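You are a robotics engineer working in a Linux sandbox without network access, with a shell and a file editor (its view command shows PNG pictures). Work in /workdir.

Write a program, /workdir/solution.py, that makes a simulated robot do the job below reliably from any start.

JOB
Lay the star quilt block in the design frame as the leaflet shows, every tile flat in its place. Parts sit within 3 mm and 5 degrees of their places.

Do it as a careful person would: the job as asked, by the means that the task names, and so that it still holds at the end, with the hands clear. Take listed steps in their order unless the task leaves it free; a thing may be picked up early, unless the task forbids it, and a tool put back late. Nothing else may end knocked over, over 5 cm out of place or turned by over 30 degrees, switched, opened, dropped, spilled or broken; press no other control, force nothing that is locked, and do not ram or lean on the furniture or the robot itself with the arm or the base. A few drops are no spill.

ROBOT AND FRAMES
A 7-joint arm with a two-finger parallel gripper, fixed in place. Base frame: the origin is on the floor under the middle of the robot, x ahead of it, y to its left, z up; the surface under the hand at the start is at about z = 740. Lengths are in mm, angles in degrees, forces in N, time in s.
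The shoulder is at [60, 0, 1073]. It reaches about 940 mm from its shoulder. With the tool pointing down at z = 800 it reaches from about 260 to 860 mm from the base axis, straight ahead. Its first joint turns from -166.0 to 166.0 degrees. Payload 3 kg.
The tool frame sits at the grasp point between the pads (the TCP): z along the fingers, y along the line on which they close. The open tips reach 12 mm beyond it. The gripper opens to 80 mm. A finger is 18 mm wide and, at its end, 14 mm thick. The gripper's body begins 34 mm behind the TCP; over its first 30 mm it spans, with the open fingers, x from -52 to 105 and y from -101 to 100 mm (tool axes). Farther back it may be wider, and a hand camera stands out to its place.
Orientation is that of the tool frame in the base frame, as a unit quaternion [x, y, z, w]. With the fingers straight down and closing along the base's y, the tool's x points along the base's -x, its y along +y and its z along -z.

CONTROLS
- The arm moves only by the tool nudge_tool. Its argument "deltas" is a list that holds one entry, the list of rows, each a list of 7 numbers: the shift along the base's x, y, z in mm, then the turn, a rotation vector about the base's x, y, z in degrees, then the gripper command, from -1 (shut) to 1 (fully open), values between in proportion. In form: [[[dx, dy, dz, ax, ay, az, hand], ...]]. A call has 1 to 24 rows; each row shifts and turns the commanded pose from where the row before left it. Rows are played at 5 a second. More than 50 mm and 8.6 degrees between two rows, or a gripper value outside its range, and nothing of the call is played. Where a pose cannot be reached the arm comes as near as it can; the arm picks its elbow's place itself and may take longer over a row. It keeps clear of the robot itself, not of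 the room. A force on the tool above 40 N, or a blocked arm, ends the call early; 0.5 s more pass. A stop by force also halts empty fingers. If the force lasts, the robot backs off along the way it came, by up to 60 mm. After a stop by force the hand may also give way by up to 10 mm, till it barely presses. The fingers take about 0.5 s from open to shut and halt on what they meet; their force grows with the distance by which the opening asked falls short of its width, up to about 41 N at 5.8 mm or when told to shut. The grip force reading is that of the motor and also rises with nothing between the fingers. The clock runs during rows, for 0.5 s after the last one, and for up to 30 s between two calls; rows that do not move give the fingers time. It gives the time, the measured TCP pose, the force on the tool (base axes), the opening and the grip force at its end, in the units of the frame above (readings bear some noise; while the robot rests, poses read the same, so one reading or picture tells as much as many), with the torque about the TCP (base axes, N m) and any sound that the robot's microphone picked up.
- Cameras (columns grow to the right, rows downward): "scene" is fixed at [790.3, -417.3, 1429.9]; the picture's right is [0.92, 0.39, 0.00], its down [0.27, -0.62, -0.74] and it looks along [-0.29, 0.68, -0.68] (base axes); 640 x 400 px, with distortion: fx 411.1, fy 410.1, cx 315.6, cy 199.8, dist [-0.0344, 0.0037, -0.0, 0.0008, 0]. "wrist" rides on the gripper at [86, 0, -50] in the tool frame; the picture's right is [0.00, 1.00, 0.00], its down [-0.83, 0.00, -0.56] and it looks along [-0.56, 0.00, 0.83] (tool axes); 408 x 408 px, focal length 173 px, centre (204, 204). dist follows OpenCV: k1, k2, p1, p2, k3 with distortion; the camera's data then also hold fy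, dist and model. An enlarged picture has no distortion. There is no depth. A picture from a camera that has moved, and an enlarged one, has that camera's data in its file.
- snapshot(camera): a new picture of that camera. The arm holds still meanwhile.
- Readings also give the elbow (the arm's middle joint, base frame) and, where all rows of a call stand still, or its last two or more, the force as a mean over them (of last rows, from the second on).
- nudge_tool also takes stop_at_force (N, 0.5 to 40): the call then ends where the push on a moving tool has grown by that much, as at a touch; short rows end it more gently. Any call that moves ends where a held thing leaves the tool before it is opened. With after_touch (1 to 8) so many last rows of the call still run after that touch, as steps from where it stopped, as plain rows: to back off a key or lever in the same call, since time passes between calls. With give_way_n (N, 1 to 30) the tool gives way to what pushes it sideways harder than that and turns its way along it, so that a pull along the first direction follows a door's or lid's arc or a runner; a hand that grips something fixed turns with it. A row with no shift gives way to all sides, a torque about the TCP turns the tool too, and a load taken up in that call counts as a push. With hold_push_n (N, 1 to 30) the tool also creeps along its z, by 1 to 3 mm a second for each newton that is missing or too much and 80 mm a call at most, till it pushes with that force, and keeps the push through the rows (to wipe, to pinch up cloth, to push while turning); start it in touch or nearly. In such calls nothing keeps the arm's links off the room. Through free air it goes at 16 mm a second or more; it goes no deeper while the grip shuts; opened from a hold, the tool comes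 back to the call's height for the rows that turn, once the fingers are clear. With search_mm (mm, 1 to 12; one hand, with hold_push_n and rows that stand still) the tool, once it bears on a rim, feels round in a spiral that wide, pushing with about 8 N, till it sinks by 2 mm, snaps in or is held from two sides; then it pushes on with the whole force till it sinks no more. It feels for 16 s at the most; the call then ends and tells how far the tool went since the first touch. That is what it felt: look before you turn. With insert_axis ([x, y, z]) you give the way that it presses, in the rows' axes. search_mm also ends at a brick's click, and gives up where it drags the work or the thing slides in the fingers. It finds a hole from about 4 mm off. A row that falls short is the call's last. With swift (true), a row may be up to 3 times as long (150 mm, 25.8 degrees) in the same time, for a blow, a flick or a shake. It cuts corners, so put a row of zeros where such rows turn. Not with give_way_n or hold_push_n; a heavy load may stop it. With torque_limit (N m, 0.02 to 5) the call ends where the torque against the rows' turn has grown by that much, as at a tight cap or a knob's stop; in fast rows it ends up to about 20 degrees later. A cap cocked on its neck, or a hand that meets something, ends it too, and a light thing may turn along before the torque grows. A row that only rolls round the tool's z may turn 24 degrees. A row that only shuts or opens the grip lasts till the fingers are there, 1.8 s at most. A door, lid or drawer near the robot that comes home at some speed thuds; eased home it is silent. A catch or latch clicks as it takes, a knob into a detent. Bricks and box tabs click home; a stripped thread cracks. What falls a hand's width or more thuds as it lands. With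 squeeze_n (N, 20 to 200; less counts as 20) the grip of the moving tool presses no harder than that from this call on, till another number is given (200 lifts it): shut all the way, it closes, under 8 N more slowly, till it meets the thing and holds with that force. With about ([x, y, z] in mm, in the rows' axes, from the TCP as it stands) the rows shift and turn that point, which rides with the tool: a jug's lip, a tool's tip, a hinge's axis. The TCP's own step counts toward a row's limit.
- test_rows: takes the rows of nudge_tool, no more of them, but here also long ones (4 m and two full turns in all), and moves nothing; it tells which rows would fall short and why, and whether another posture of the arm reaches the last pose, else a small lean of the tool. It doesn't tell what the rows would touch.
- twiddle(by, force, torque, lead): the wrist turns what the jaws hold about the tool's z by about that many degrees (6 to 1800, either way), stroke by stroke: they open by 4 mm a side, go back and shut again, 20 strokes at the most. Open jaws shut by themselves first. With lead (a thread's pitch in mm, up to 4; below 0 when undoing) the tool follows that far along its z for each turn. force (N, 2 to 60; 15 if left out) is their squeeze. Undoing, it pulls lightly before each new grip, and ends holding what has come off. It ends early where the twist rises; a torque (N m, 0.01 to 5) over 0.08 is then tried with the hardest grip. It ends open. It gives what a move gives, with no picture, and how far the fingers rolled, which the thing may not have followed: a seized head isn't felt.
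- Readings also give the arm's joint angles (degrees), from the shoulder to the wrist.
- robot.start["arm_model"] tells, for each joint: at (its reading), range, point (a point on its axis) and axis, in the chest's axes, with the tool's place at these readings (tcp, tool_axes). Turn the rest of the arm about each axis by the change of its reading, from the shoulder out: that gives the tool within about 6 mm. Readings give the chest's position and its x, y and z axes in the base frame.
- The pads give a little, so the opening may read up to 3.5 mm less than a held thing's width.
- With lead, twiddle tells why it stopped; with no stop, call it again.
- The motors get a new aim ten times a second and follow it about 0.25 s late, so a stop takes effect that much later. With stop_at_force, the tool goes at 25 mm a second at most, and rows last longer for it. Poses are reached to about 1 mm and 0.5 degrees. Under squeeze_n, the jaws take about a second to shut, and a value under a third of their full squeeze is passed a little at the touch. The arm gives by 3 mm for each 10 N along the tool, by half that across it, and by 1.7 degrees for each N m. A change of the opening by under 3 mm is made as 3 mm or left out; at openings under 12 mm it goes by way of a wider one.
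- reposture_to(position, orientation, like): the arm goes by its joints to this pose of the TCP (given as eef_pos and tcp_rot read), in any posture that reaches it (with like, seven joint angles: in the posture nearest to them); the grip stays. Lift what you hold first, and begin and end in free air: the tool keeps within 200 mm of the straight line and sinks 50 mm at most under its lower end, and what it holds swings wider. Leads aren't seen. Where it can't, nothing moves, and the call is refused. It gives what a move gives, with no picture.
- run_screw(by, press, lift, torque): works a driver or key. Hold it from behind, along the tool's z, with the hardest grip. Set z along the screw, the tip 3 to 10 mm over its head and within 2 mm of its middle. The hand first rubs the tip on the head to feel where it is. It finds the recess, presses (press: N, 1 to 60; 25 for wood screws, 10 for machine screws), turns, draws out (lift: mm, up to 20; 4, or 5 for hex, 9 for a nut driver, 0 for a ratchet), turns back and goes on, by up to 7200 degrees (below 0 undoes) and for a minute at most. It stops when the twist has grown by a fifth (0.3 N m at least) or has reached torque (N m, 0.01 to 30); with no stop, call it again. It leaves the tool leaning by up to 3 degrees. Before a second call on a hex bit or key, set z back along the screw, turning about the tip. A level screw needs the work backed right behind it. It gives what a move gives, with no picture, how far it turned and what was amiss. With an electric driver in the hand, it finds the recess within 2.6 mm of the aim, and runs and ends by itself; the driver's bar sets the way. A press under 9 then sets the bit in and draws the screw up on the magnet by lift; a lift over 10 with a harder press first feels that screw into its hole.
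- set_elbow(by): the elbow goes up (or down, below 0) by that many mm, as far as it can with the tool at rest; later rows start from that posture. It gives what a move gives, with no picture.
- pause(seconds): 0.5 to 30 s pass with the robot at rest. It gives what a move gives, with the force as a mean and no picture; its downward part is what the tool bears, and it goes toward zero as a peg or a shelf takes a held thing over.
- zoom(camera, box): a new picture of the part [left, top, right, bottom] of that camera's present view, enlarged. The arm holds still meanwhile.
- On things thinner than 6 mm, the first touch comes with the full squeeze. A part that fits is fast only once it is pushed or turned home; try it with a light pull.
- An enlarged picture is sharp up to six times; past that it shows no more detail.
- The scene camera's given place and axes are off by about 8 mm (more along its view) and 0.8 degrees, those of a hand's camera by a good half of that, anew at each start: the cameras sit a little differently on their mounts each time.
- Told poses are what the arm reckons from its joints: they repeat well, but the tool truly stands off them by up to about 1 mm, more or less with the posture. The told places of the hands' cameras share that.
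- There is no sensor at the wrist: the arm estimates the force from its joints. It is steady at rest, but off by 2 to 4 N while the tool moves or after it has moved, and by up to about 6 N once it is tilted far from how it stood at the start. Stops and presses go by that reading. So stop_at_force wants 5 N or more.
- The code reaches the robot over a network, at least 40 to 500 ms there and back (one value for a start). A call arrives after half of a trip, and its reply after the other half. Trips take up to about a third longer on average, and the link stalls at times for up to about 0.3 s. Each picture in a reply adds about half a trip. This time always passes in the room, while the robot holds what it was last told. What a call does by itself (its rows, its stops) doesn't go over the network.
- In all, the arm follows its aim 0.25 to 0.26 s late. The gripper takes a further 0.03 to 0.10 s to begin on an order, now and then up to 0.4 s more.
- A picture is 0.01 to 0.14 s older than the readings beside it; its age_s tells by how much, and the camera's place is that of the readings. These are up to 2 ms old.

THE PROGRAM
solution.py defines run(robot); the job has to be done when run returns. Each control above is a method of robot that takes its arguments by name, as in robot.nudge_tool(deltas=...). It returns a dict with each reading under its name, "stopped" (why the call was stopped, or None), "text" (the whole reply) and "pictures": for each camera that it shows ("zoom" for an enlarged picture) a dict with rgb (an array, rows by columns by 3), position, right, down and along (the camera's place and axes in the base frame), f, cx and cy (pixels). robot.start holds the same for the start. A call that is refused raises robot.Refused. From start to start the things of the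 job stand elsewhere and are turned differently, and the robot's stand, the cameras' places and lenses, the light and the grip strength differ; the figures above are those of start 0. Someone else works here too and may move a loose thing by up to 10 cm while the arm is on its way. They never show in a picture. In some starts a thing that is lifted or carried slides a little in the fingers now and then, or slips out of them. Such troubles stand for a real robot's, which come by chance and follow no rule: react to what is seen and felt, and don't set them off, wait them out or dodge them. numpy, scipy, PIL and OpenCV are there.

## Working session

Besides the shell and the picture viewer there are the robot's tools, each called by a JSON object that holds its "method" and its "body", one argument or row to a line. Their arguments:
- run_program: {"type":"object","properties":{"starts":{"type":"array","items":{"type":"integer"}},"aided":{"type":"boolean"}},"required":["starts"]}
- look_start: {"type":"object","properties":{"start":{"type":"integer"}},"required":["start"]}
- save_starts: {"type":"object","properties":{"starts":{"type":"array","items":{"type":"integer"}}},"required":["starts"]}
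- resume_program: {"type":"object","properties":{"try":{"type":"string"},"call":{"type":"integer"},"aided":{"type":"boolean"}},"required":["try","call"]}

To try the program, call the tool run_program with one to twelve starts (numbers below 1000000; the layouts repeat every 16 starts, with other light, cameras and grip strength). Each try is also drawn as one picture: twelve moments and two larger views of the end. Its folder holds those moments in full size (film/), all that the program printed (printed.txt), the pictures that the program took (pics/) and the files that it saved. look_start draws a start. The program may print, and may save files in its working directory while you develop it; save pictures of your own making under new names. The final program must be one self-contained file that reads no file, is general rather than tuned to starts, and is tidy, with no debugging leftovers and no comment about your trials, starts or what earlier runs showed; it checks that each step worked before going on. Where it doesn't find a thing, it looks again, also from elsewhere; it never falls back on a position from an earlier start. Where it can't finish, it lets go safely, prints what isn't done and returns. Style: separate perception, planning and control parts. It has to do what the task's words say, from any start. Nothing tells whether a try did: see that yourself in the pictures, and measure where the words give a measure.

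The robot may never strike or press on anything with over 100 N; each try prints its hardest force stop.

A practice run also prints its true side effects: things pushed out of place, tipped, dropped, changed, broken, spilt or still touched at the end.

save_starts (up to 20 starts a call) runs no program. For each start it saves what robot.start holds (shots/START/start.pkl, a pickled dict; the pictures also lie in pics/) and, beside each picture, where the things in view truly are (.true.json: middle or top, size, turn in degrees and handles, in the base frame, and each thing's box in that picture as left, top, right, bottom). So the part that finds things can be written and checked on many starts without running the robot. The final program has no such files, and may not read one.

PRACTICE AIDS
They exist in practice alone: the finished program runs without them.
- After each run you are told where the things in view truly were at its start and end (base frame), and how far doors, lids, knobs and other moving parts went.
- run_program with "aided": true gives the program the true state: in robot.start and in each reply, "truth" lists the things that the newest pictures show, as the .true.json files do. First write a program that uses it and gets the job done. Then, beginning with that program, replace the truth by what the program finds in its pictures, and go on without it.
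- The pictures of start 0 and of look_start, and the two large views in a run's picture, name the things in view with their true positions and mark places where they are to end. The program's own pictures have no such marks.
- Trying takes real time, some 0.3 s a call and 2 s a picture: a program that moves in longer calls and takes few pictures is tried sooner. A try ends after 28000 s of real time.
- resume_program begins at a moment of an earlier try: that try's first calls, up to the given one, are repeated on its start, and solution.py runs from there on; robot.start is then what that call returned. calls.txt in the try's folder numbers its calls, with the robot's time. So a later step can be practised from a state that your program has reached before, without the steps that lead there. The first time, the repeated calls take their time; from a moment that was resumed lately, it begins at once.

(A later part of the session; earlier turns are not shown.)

View /tmp/a.png

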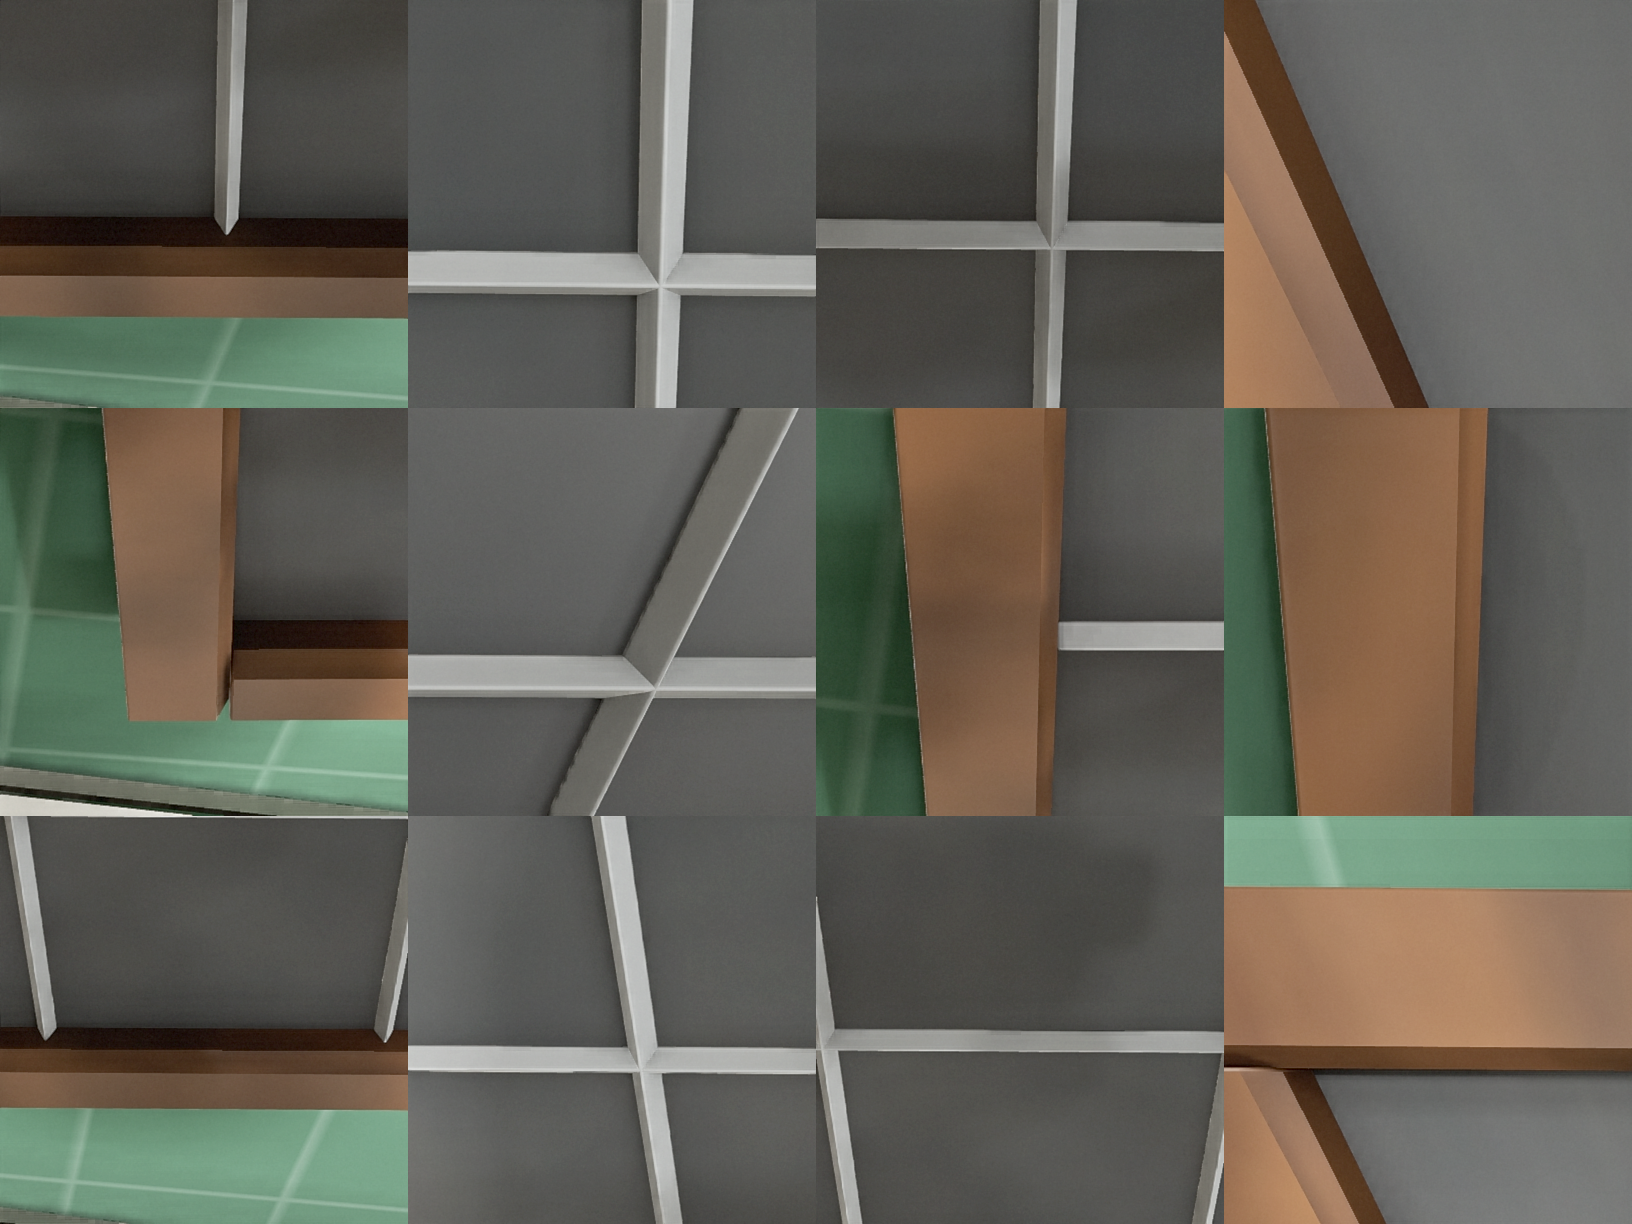

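View /tmp/b.png

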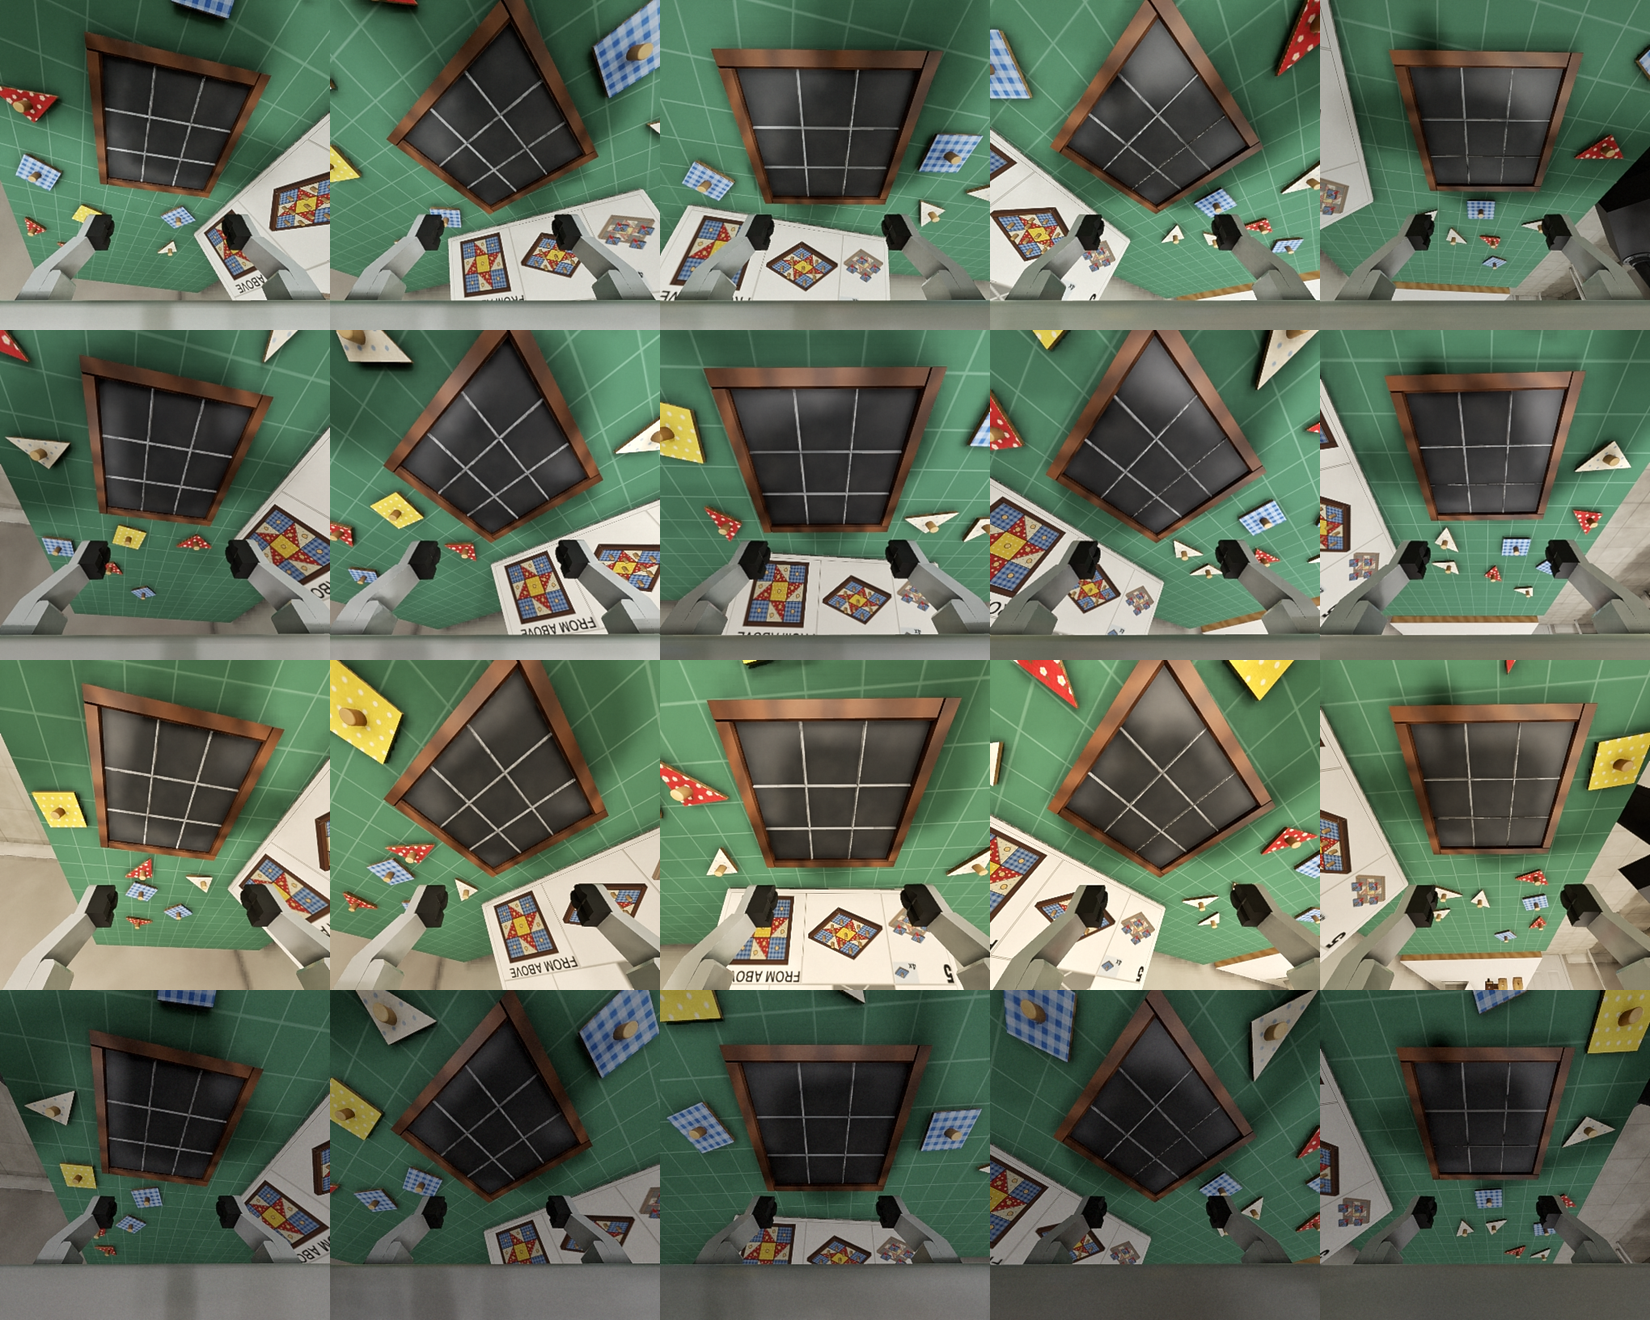

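```bash
cd /workdir; cat > dev/geo.py <<'E'
import numpy as np, cv2, pickle, sys
from scipy.spatial.transform import Rotation as Rot
from scipy.optimize import least_squares
from scipy.ndimage import map_coordinates, gaussian_filter1d
np.set_printoptions(precision=2,suppress=True,linewidth=160)
def T_(p,R):
    T=np.eye(4);T[:3,:3]=R;T[:3,3]=p;return T
def ex(v): return T_(v[:3],Rot.from_rotvec(v[3:6],degrees=True).as_matrix())
def camT(c):
    R=Rot.from_matrix(np.c_[c['right'],c['down'],c['along']]).as_matrix(); return T_(c['position'],R)
def ap(T,P): return P@T[:3,:3].T+T[:3,3]
def proj(c,Tc,P,fs=1,off=0.5):
    d=ap(np.linalg.inv(Tc),P); return d[...,:2]/d[...,2:]*c['f']*fs+[c['cx']-off,c['cy']-off]
def measure(c,Tc,TF,feat,lines,w):
    out=[]
    for A,B in lines:
        s=np.linspace(.04,.96,30)[:,None]; P=A+(B-A)*s
        d=ap(np.linalg.inv(Tc)@TF,P)
        p=proj(c,Tc,ap(TF,P)); t=proj(c,Tc,ap(TF,P+(B-A)*.001))-p; t/=np.linalg.norm(t,axis=1)[:,None]
        n=np.c_[t[:,1],-t[:,0]]
        po=proj(c,Tc,ap(TF,P*[1.01,1.01,1]))-p; n*=np.sign((n*po).sum(1))[:,None]
        ss=np.arange(-w,w+.01,.25)
        g=p[:,None,None]+n[:,None,None]*ss[None,:,None,None]+t[:,None,None]*np.arange(-2,3)[None,None,:,None]
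        pr=map_coordinates(feat,[g[...,1],g[...,0]],order=1,mode='constant',cval=np.nan).mean(2)
        gr=gaussian_filter1d(pr,3,order=1,axis=1)*4
        for i in range(len(P)):
            if d[i,2]<10 or not np.isfinite(gr[i]).all(): continue
            k=gr[i].argmax()
            if k==0 or k==len(ss)-1 or gr[i,k]<6: continue
            a,b,cc=gr[i,k-1:k+2]; o=ss[k]+.25*.5*(a-cc)/(a-2*b+cc)
            out.append((*P[i],*n[i],*(p[i]+n[i]*o)))
    return np.array(out).reshape(-1,7)
def calib(log,F0,free_f=False,verbose=True,off=0.5):
    x=np.zeros(14)
    def FT(x): return ex([F0[0]+x[6],F0[1]+x[7],740+x[8],0,0,F0[2]+x[9]])@ex([0,0,0,x[11],x[12],0])
    for w in (14,6,3,2.5):
        M=[]
        for l in log:
            c=l['cam']; Tc=camT(c)@ex(x[:6]); rgb=c['rgb'].astype(float); feat=rgb[...,1]-rgb[...,0]
            C=ap(np.linalg.inv(FT(x)),Tc[:3,3]); lines=[]
            for k in range(4):
                R=Rot.from_euler('z',90*k,degrees=True).as_matrix()
                if (R.T@C)[0]<103: lines.append((R@[105,-105,16],R@[105,105,16]))
            M.append(measure(c,Tc,FT(x),feat,lines,w*c['f']/173.3))
        def res(x,split=False):
            r=[((proj(l['cam'],camT(l['cam'])@ex(x[:6]),ap(FT(x),m[:,:3]*[1+x[13]/105,1+x[13]/105,1]),1+x[10]/100,off)-m[:,5:])*m[:,3:5]).sum(1)*173.3/l['cam']['f'] for l,m in zip(log,M)]
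            if split: return r
            return np.r_[np.concatenate(r),x[:3]/5*.2,x[3:6]/.5*.2,x[8]/.3,x[10]*(0.01 if free_f else 100),x[11:13]*10,x[13]*(0.01 if free_f else 100)]
        x=least_squares(res,x,loss='soft_l1',f_scale=.2).x
    if verbose: print(x,[(len(r),round(float(np.median(abs(r))),2)) for r in res(x,True)])
    return x,FT(x)
if __name__=='__main__':
    for s,F0 in [(0,(483,344,-35)),(8,(458,552,-44)),(12,(604,275,-48)),(14,(593,527,-48))]:
        log=pickle.load(open(f'runs/005_start{s}/log.pkl','rb'))
        L=[l for l in log if l['name'] in('c0','c1','c2','c3','c4','d0','d1','d2')]
        M=[np.linalg.inv(T_(l['p'],l['R']))@camT(l['cam']) for l in L]
        print(s,'told mount',np.mean([m[:3,3] for m in M],0),np.std([m[:3,3] for m in M],0),np.mean([Rot.from_matrix(m[:3,:3]).as_euler('zxy',degrees=True) for m in M],0))
        calib(L,F0); calib(L,F0,True); calib(L[:5],F0); calib([L[0],L[2],L[4]],F0)
E
python3 dev/geo.py
```

```text
0 told mount [ 86.48  -0.4  -50.97] [0.53 0.48 0.16] [ 90.     0.1  -34.19]
[-1.99 -4.82 -1.45 -0.42 -0.06  0.26  0.85 -1.28 -0.   -0.63  0.    0.03  0.1   0.  ] [(120, 0.22), (117, 0.16), (120, 0.07), (116, 0.12), (120, 0.13), (47, 0.22), (48, 0.16), (91, 0.16)]
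[-2.24 -4.75 -2.08 -0.4   0.02  0.14  0.83 -1.29 -0.   -0.48  0.24  0.02  0.08  0.2 ] [(120, 0.18), (117, 0.15), (120, 0.09), (116, 0.12), (120, 0.12), (47, 0.09), (49, 0.14), (92, 0.09)]
[ 3.21 -4.31 -1.22 -0.28 -1.94  3.05  0.85 -1.3  -0.   -4.    0.   -0.08  0.06  0.  ] [(120, 0.16), (117, 0.17), (120, 0.09), (116, 0.08), (120, 0.11)]
[-2.41 -4.08 -1.23 -0.21  0.12  0.01  0.88 -1.24 -0.   -0.33  0.   -0.16  0.05  0.  ] [(120, 0.09), (120, 0.1), (120, 0.1)]
8 told mount [ 86.06  -0.44 -50.89] [0.39 0.41 0.18] [ 89.99  -0.04 -34.25]
[-0.81  1.28  4.98 -0.07 -0.44  0.76  0.99 -0.63 -0.   -0.23  0.    0.02  0.14  0.  ] [(120, 0.08), (113, 0.15), (120, 0.09), (112, 0.08), (120, 0.11), (44, 0.31), (46, 0.23), (82, 0.18)]
[-1.18  1.34  4.45 -0.07 -0.3   0.56  0.96 -0.65 -0.    0.02  0.09  0.04  0.11  0.25] [(120, 0.07), (113, 0.1), (120, 0.1), (112, 0.06), (120, 0.13), (44, 0.13), (46, 0.15), (83, 0.16)]
[ 0.05  1.41  5.08 -0.03 -0.8   1.32  0.96 -0.64  0.   -0.88 -0.    0.    0.05  0.  ] [(120, 0.07), (113, 0.07), (120, 0.1), (112, 0.08), (120, 0.11)]
[-3.22  1.56  5.09 -0.01  0.42 -0.38  1.04 -0.58  0.    1.22 -0.   -0.01  0.05  0.  ] [(120, 0.07), (120, 0.09), (120, 0.11)]
12 told mount [ 86.86  -0.05 -51.06] [0.42 0.65 0.22] [ 90.08   0.04 -34.23]
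[-9.27 -5.54 11.07 -0.03  0.1   0.11 -0.18 -1.95 -0.    0.14  0.   -0.04  0.01  0.  ] [(120, 0.11), (113, 0.14), (120, 0.11), (112, 0.09), (120, 0.19), (41, 0.19), (44, 0.12), (78, 0.2)]
[-9.36 -5.38 10.61  0.    0.14  0.05 -0.21 -1.96 -0.    0.21  0.23 -0.05 -0.05  0.12] [(120, 0.06), (113, 0.13), (120, 0.12), (112, 0.07), (120, 0.13), (42, 0.14), (44, 0.09), (79, 0.14)]
[-9.07 -5.26 11.24  0.06  0.05  0.15 -0.18 -1.93 -0.    0.08  0.   -0.12 -0.01  0.  ] [(120, 0.06), (113, 0.13), (120, 0.15), (112, 0.06), (120, 0.13)]
[-9.24 -5.14 11.26  0.11  0.07  0.18 -0.12 -1.94 -0.    0.07  0.   -0.16 -0.01  0.  ] [(120, 0.07), (120, 0.12), (120, 0.12)]
14 told mount [ 86.16   0.8  -50.78] [0.67 0.85 0.29] [ 90.07  -0.03 -34.23]
[ -1.2    0.58 -10.93   0.48   0.11   0.13  -0.33   1.13   0.    -0.27   0.     0.03   0.08   0.  ] [(120, 0.12), (120, 0.09), (120, 0.11), (118, 0.11), (120, 0.09), (54, 0.2), (38, 0.12), (103, 0.13)]
[ -1.01   0.7  -11.04   0.51   0.05   0.17  -0.35   1.14   0.    -0.33   0.18   0.     0.06  -0.08] [(120, 0.11), (120, 0.1), (120, 0.12), (118, 0.12), (120, 0.08), (54, 0.18), (38, 0.1), (103, 0.11)]
[ -3.25   0.71 -10.85   0.5    0.81  -0.9   -0.33   1.17   0.     0.97   0.    -0.01   0.07   0.  ] [(120, 0.11), (120, 0.12), (120, 0.11), (118, 0.11), (120, 0.09)]
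[ -1.17   0.87 -10.8    0.53   0.19  -0.2   -0.33   1.3    0.     0.05   0.    -0.08   0.07   0.  ] [(120, 0.09), (120, 0.11), (120, 0.1)]
```

```bash
cd /workdir; cat > dev/tomo.py <<'E'
from geo import *
from PIL import Image
xs=np.arange(20,110,.05); zs=np.arange(-2,20,.05)
X,Z=np.meshgrid(xs,zs)
acc=np.zeros_like(X); cnt=np.zeros_like(X)+1e-6
for s,F0 in [(0,(483,344,-35)),(12,(604,275,-48)),(8,(458,552,-44))]:
    log=pickle.load(open(f'../runs/005_start{s}/log.pkl','rb'))
    L=[l for l in log if l['name'] in('c0','c1','c2','c3','c4','d0','d1','d2')]
    x,TF=calib(L,F0)
    for l in log:
        if not (l['name'][0]=='d' ): continue
        c=l['cam']; Tc=camT(c)@ex(x[:6]); g=cv2.GaussianBlur(np.log(c['rgb'].astype(np.float32)+10),(0,0),1)
        m=np.sqrt((cv2.Sobel(g,-1,1,0)**2+cv2.Sobel(g,-1,0,1)**2).sum(2))
        m=np.minimum(m,.6)
        m=np.maximum(m-cv2.GaussianBlur(m,(0,0),3),0)
        if len(l['name'])==2: continue
        for k in range(4):
            R=ex([0,0,0,0,0,90*k])
            for y in (-75,-50,-15,15,50,75):
                p=proj(c,Tc,ap(TF@R,np.stack([X,X*0+y,Z],-1))).astype(np.float32)
                ok=(p>3).all(-1)&(p<404).all(-1)
                if not ok.any(): continue
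                acc+=cv2.remap(m,p[...,0],p[...,1],cv2.INTER_LINEAR)*ok; cnt+=ok
im=acc/np.maximum(cnt,5); im=np.clip(im/np.percentile(im,99.7),0,1)[::-1]*255
im=np.repeat(im[...,None],3,2).astype(np.uint8)
out=[]
for x0 in (20,86):
    c=im[:,int((x0-20)/.05):int((x0-20+22)/.05)]; c=cv2.resize(c,None,fx=2,fy=2).copy()
    for i in range(0,22,2):
        cv2.putText(c,str(x0+i),(i*40+2,14),0,.45,(255,255,0))
        cv2.putText(c,str(20-i),(2,i*40+26),0,.45,(0,255,255))
    for i in range(22):
        for j in range(22): cv2.circle(c,(i*40,j*40),1,(255,0,0),-1)
    out.append(c[:880,:878])
Image.fromarray(np.hstack(out)).save('/tmp/a.png')
E
cd dev; python3 tomo.py
```

```text
[-1.99 -4.82 -1.45 -0.42 -0.06  0.26  0.85 -1.28 -0.   -0.63  0.    0.03  0.1   0.  ] [(120, 0.22), (117, 0.16), (120, 0.07), (116, 0.12), (120, 0.13), (47, 0.22), (48, 0.16), (91, 0.16)]
[-9.27 -5.54 11.07 -0.03  0.1   0.11 -0.18 -1.95 -0.    0.14  0.   -0.04  0.01  0.  ] [(120, 0.11), (113, 0.14), (120, 0.11), (112, 0.09), (120, 0.19), (41, 0.19), (44, 0.12), (78, 0.2)]
[-0.81  1.28  4.98 -0.07 -0.44  0.76  0.99 -0.63 -0.   -0.23  0.    0.02  0.14  0.  ] [(120, 0.08), (113, 0.15), (120, 0.09), (112, 0.08), (120, 0.11), (44, 0.31), (46, 0.23), (82, 0.18)]
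```

View /tmp/a.png

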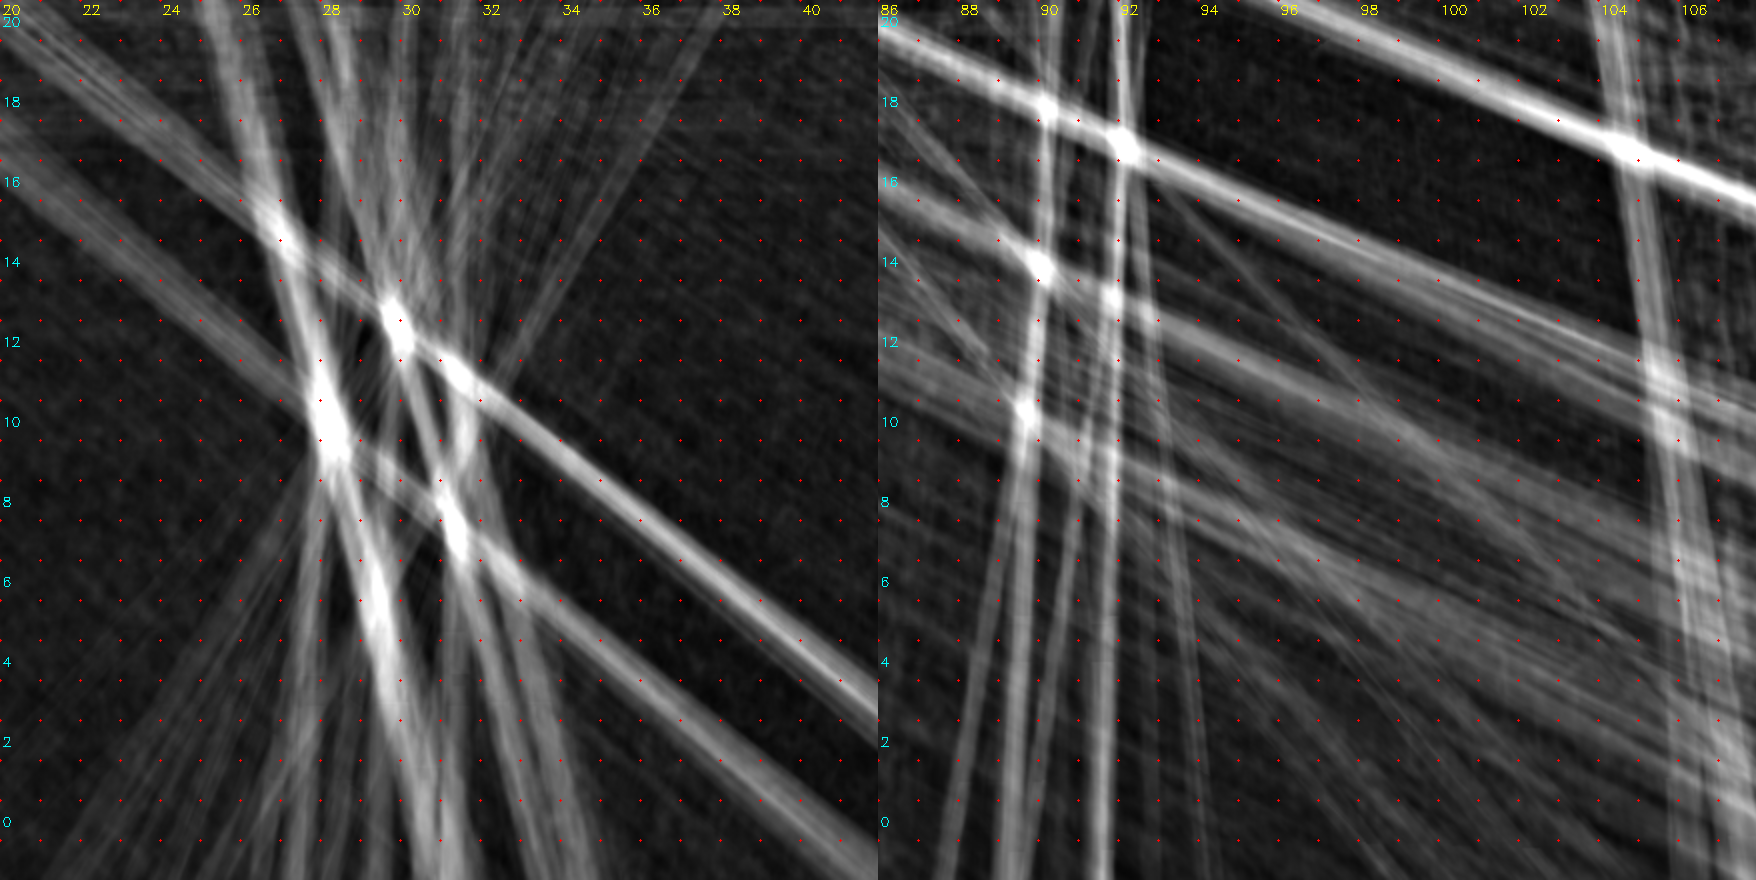

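```bash
cd /workdir/dev; cat > tilegeo.py <<'E'
from geo import *
from PIL import Image
log=pickle.load(open(f'../runs/005_start0/log.pkl','rb'))
x,TF=calib([l for l in log if l['name'] in('c0','c1','c2','c3','c4','d0','d1','d2')],(483,344,-35))
log={l['name']:l for l in pickle.load(open(f'../runs/004_start0/log.pkl','rb'))}
def ray(n,uv):
    c=log[n]['cam']; Tc=camT(c)@ex(x[:6]); u,v=np.array(uv)*408/550
    d=Tc[:3,:3]@[(u-c['cx'])/c['f'],(v-c['cy'])/c['f'],1]; return Tc[:3,3],d/np.linalg.norm(d)
def tri(obs):
    A=np.zeros((3,3));b=np.zeros(3)
    for n,uv in obs:
        o,d=ray(n,uv); M=np.eye(3)-np.outer(d,d); A+=M;b+=M@o
    return np.linalg.solve(A,b)
def onz(n,uv,z):
    o,d=ray(n,uv); return o+d*(z-o[2])/d[2]
R={'A':[('t2a',(58,160)),('t2b',(601-550,87)),('t2c',(1221-1100,130))],'B':[('t2a',(161,435)),('t2b',(725-550,403)),('t2c',(1294-1100,316))],'C':[('t2a',(466,397)),('t2b',(1015-550,362)),('t2c',(1519-1100,286))]}
Y={'A':[('t1a',(27,767-550)),('t1b',(577-550,716-550)),('t1c',(1202-1100,716-550)),('g0',(86,1341-1100))],'B':[('t1a',(216,1002-550)),('t1b',(771-550,975-550)),('t1c',(1334-1100,876-550)),('g0',(230,1475-1100))],'C':[('t1a',(509,901-550)),('t1b',(1049-550,871-550)),('t1c',(1551-1100,805-550))],'D':[('t1a',(391,594-550)),('t1c',(1463-1100,606-550)),('g0',(363,1239-1100))]}
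for S in (R,Y):
    for k,o in S.items(): print(k,tri(o),[onz(n,uv,745)[:2] for n,uv in o])
    P=np.array([np.mean([onz(n,uv,745) for n,uv in o],0) for o in S.values()]); print(np.linalg.norm(P-np.roll(P,1,0),axis=1),P.mean(0))
# rectified views
ims=[]
for n,cen in [('t2b',(345,205)),('t2a',(345,205)),('t1b',(585,99)),('t1a',(585,99))]:
  for z in (745,763):
    c=log[n]['cam']; Tc=camT(c)@ex(x[:6]); g=np.arange(-50,50,.25)
    X,Yy=np.meshgrid(cen[0]+g,cen[1]-g); p=proj(c,Tc,np.stack([X,Yy,X*0+z],-1)).astype(np.float32)
    im=cv2.remap(c['rgb'],p[...,0],p[...,1],cv2.INTER_CUBIC)
    for i in range(0,400,20):
        for j in range(0,400,20): im[i,j]=(0,255,255)
    im[198:203,200]=im[200,198:203]=(0,0,255)
    ims.append(im)
Image.fromarray(np.vstack([np.hstack(ims[:4]),np.hstack(ims[4:])])).save('/tmp/a.png')
E
python3 tilegeo.py; python3 -c "
from PIL import Image
a=Image.open('../runs/004_start0/g0.png').crop((40,70,360,320)).resize((1280,1000),Image.LANCZOS).point(lambda v:255*(v/255)**0.5); a.save('/tmp/b.png')"
```

```text
[-1.99 -4.82 -1.45 -0.42 -0.06  0.26  0.85 -1.28 -0.   -0.63  0.    0.03  0.1   0.  ] [(120, 0.22), (117, 0.16), (120, 0.07), (116, 0.12), (120, 0.13), (47, 0.22), (48, 0.16), (91, 0.16)]
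A [321.41 170.76 748.23] [array([322.91, 169.59]), array([321.66, 169.58]), array([323.63, 169.66])]
B [376.28 181.38 751.22] [array([382.92, 179.72]), array([381.47, 179.9 ]), array([384.38, 179.94])]
C [366.92 237.34 750.46] [array([372.2 , 239.31]), array([370.89, 240.12]), array([373.13, 239.26])]
[85.6  61.06 60.69] [359.24 196.34 745.  ]
A [570.93  58.54 748.04] [array([572.41,  57.46]), array([571.62,  57.28]), array([573.66,  57.23]), array([574.53,  56.44])]
B [623.84  84.52 748.78] [array([627.93,  84.29]), array([627.28,  84.11]), array([629.25,  83.74]), array([631.48,  83.63])]
C [598.26 137.47 748.67] [array([601.39, 139.34]), array([600.53, 139.54]), array([602.02, 138.68])]
D [545.31 112.21 747.63] [array([545.91, 112.78]), array([546.99, 112.67]), array([547.21, 112.66])]
[61.53 62.04 61.79 60.69] [587.51  98.23 745.  ]
```

View /tmp/a.png

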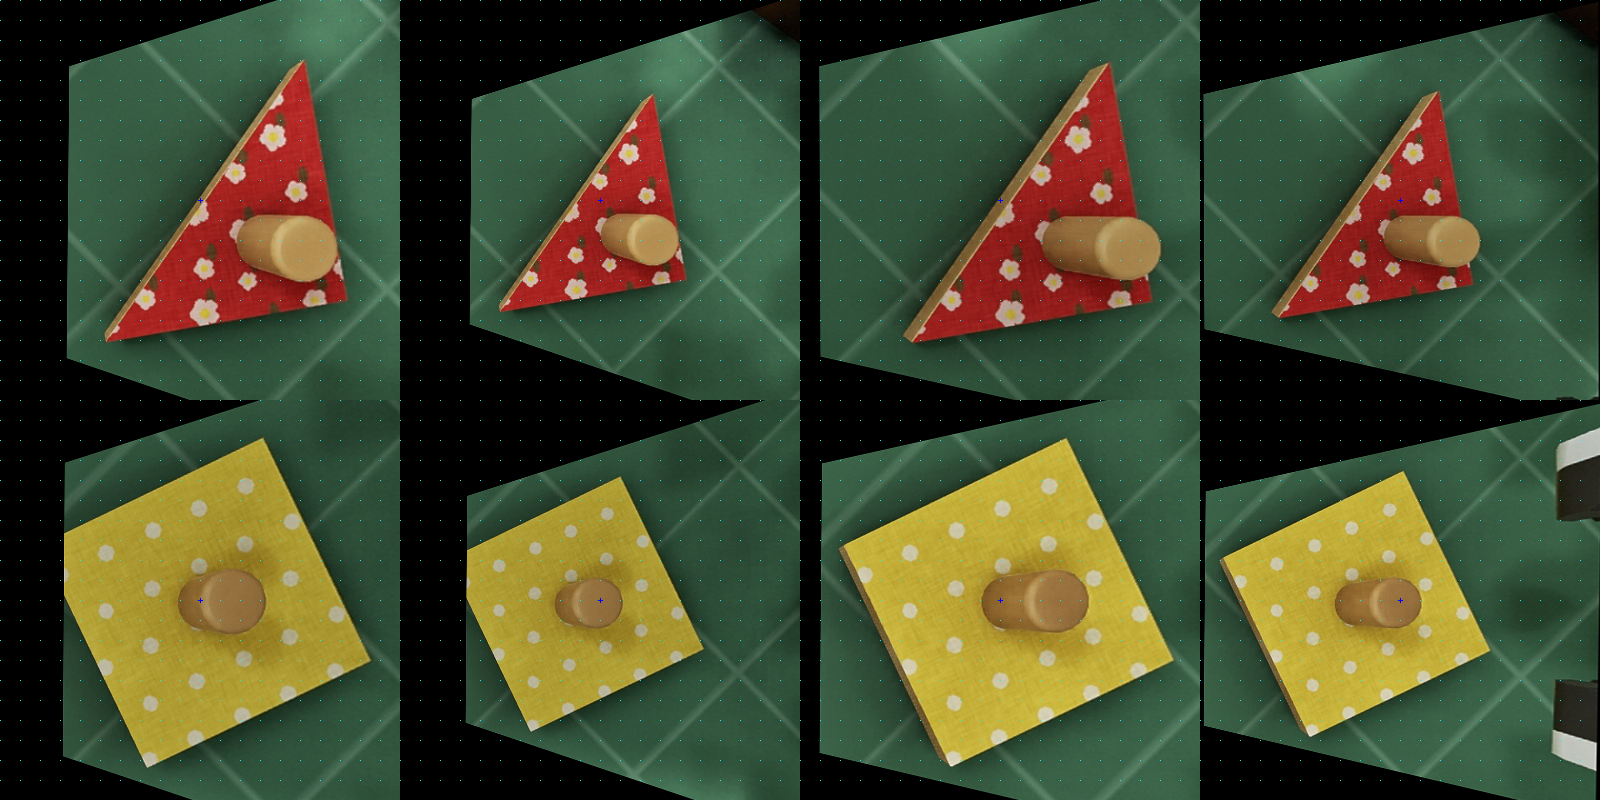

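View /tmp/b.png

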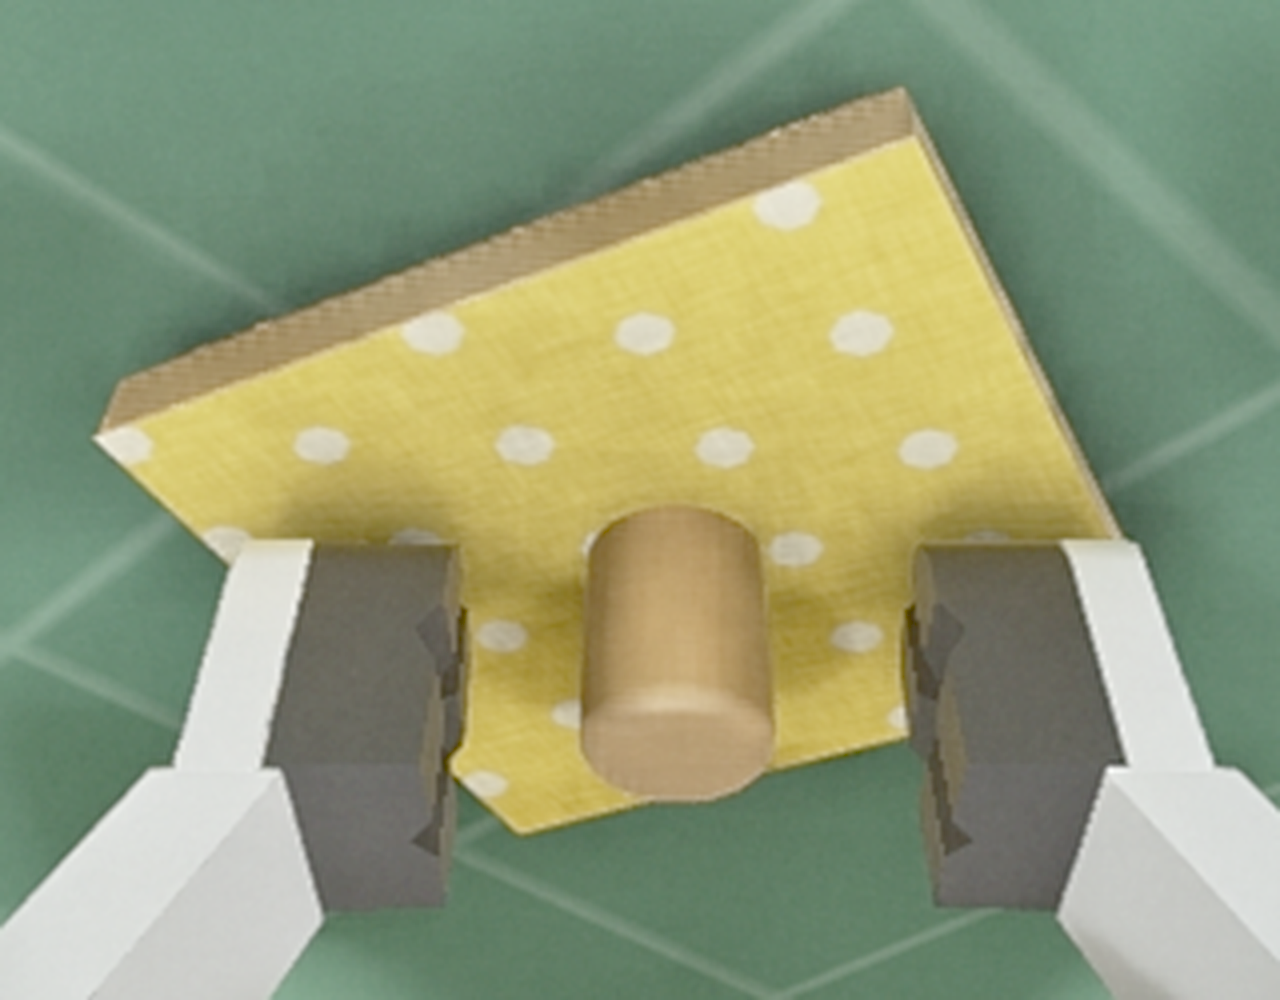

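```bash
cd /workdir/dev; cat > col.py <<'E'
from geo import *
import json
from PIL import Image
def wb(rgb):
    p=rgb.reshape(-1,3).astype(float); lo=p.min(1); hi=p.max(1)
    ok=(hi<250)&(lo>.6*hi); ok&=lo>=np.percentile(lo[ok],70)
    return np.median(p[ok],0)
for cam in ('scene','wrist'):
  for s in range(16):
    d=pickle.load(open(f'../shots/{s}/start.pkl','rb')); rgb=d['pictures'][cam]['rgb']
    w=wb(rgb); I=rgb/w*w.mean()
    g=(I[...,1]>1.2*I[...,0])&(I[...,1]>1.1*I[...,2]); mat=np.median(I[g],0); I=I/mat[1]
    out=[]
    T=json.load(open(f'../shots/{s}/pics/000_{cam}.true.json'))['things']
    for k in ('yellow','red','cream','blue','design'):
        px=[]
        for t in T:
            if t['name'].startswith(k):
                l,tp,r,b=t['box']; m=cv2.erode((~g).astype(np.uint8),np.ones((3,3)))[tp:b,l:r]>0; q=I[tp:b,l:r][m]
                if k=='design': q=q[q[:,0]>1.3*q[:,1]]
                px.append(q)
        out.append(np.median(np.vstack(px),0) if px and len(np.vstack(px)) else None)
    print(cam,s,w.astype(int),mat.astype(int),mat/mat[1],*out)
E
python3 col.py
```

```text
scene 0 [175 169 157] [ 69 114  91] [0.61 1.   0.8 ] [1.81 1.74 0.93] [1.39 0.53 0.47] [1.66 1.64 1.61] [1.14 1.36 1.65] [0.79 0.56 0.42]
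scene 1 [189 179 165] [ 66 109  86] [0.61 1.   0.79] [1.97 1.9  0.98] [1.38 0.61 0.5 ] [1.93 1.95 1.95] [1.2  1.4  1.74] [0.73 0.51 0.38]
scene 2 [178 161 129] [ 83 128 105] [0.65 1.   0.82] [1.68 1.62 0.87] [1.35 0.58 0.46] [1.63 1.62 1.71] [1.12 1.3  1.71] [0.46 0.28 0.17]
scene 3 [180 182 178] [ 78 127 102] [0.61 1.   0.8 ] [1.76 1.59 0.7 ] [1.46 0.59 0.49] [1.88 1.81 1.73] [1.09 1.29 1.57] [0.45 0.29 0.18]
scene 4 [199 195 182] [ 67 112  89] [0.6 1.  0.8] [1.92 1.82 0.83] [1.43 0.6  0.51] [1.99 1.99 1.98] [1.18 1.43 1.82] [0.83 0.55 0.43]
scene 5 [199 193 180] [ 76 123  99] [0.62 1.   0.81] [1.8  1.74 0.9 ] [1.4 0.7 0.6] [1.83 1.86 1.87] [1.19 1.42 1.76] [0.75 0.53 0.4 ]
scene 6 [179 168 145] [ 77 124 101] [0.62 1.   0.81] [1.71 1.66 0.8 ] [1.28 0.53 0.44] [1.76 1.81 1.88] [1.11 1.32 1.69] [0.62 0.4  0.26]
scene 7 [210 197 174] [ 66 108  84] [0.61 1.   0.78] [1.71 1.52 0.63] [1.55 0.66 0.55] [1.82 1.81 1.74] [1.18 1.43 1.85] [0.71 0.48 0.36]
scene 8 [189 178 167] [ 70 116  93] [0.61 1.   0.81] [1.9  1.8  0.87] [1.44 0.64 0.56] [1.88 1.91 1.87] [1.18 1.43 1.79] [0.75 0.52 0.4 ]
scene 9 [184 172 146] [ 74 119  96] [0.62 1.   0.8 ] [1.8  1.72 0.86] [1.42 0.65 0.55] [1.79 1.8  1.87] [1.2  1.43 1.83] [0.69 0.47 0.33]
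scene 10 [191 176 154] [ 81 129 104] [0.63 1.   0.81] [1.55 1.48 0.74] [1.27 0.65 0.53] [1.67 1.7  1.74] [1.15 1.35 1.66] [0.68 0.47 0.34]
scene 11 [168 161 143] [ 73 121  99] [0.61 1.   0.82] [1.75 1.69 0.87] [1.29 0.59 0.45] [1.74 1.75 1.79] [1.13 1.34 1.66] [0.49 0.31 0.2 ]
scene 12 [204 197 177] [ 93 146 116] [0.64 1.   0.79] [1.63 1.61 0.93] [1.27 0.67 0.56] [1.57 1.59 1.6 ] [1.13 1.32 1.6 ] [0.79 0.54 0.39]
scene 13 [193 176 147] [ 83 134 109] [0.62 1.   0.82] [1.43 1.33 0.57] [1.3  0.66 0.52] [1.67 1.72 1.77] [0.97 1.16 1.49] [0.63 0.41 0.28]
scene 14 [162 176 180] [ 84 140 116] [0.6  1.   0.83] [1.62 1.55 0.84] [1.31 0.68 0.58] [1.68 1.68 1.65] [1.08 1.27 1.52] [0.62 0.43 0.32]
scene 15 [176 165 145] [ 68 112  91] [0.6  1.   0.81] [1.83 1.77 0.86] [1.43 0.64 0.54] [1.86 1.89 1.91] [1.12 1.37 1.75] [0.73 0.5  0.37]Traceback (most recent call last):
  File "/workdir/dev/col.py", line 19, in <module>
    l,tp,r,b=t['box']; m=cv2.erode((~g).astype(np.uint8),np.ones((3,3)))[tp:b,l:r]>0; q=I[tp:b,l:r][m]
             ~^^^^^^^
KeyError: 'box'
```

```bash
cd /workdir/dev; cat > leaf.py <<'E'
from geo import *
from PIL import Image
ims=[]
for s,F0,Lf in [(0,(483,344,-35),(707,520,-51)),(8,(458,552,-44),(640,785,-50)),(12,(604,275,-48),(814,465,-49))]:
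    log=pickle.load(open(f'../runs/005_start{s}/log.pkl','rb'))
    x,TF=calib([l for l in log if l['name'] in('c0','c1','c2','c3','c4','d0','d1','d2')],F0)
    st=pickle.load(open(f'../shots/{s}/start.pkl','rb'))
    TL=ex([Lf[0],Lf[1],740,0,0,Lf[2]])@ex([0,-96.5,0,0,0,0])@ex([0,0,0,55,0,0])
    row=[]
    for c in [log[1]['cam'],st['pictures']['wrist'],log[5]['cam']]:
        Tc=camT(c)@(ex(x[:6]) if c['f']<200 else np.eye(4))
        X,Y=np.meshgrid(np.arange(-250,250,1.),np.arange(370,-30,-1.))
        p=proj(c,Tc,ap(TL,np.stack([X,Y,X*0],-1))).astype(np.float32)
        im=cv2.remap(c['rgb'],p[...,0],p[...,1],cv2.INTER_CUBIC)
        cv2.rectangle(im,(40,370-323),(460,370),(255,0,255),1)
        row.append(im)
    ims.append(np.hstack(row))
Image.fromarray(np.vstack(ims)).save('/tmp/a.png')
E
python3 leaf.py
```

```text
[-1.99 -4.82 -1.45 -0.42 -0.06  0.26  0.85 -1.28 -0.   -0.63  0.    0.03  0.1   0.  ] [(120, 0.22), (117, 0.16), (120, 0.07), (116, 0.12), (120, 0.13), (47, 0.22), (48, 0.16), (91, 0.16)]
[-0.81  1.28  4.98 -0.07 -0.44  0.76  0.99 -0.63 -0.   -0.23  0.    0.02  0.14  0.  ] [(120, 0.08), (113, 0.15), (120, 0.09), (112, 0.08), (120, 0.11), (44, 0.31), (46, 0.23), (82, 0.18)]
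[-9.27 -5.54 11.07 -0.03  0.1   0.11 -0.18 -1.95 -0.    0.14  0.   -0.04  0.01  0.  ] [(120, 0.11), (113, 0.14), (120, 0.11), (112, 0.09), (120, 0.19), (41, 0.19), (44, 0.12), (78, 0.2)]
```

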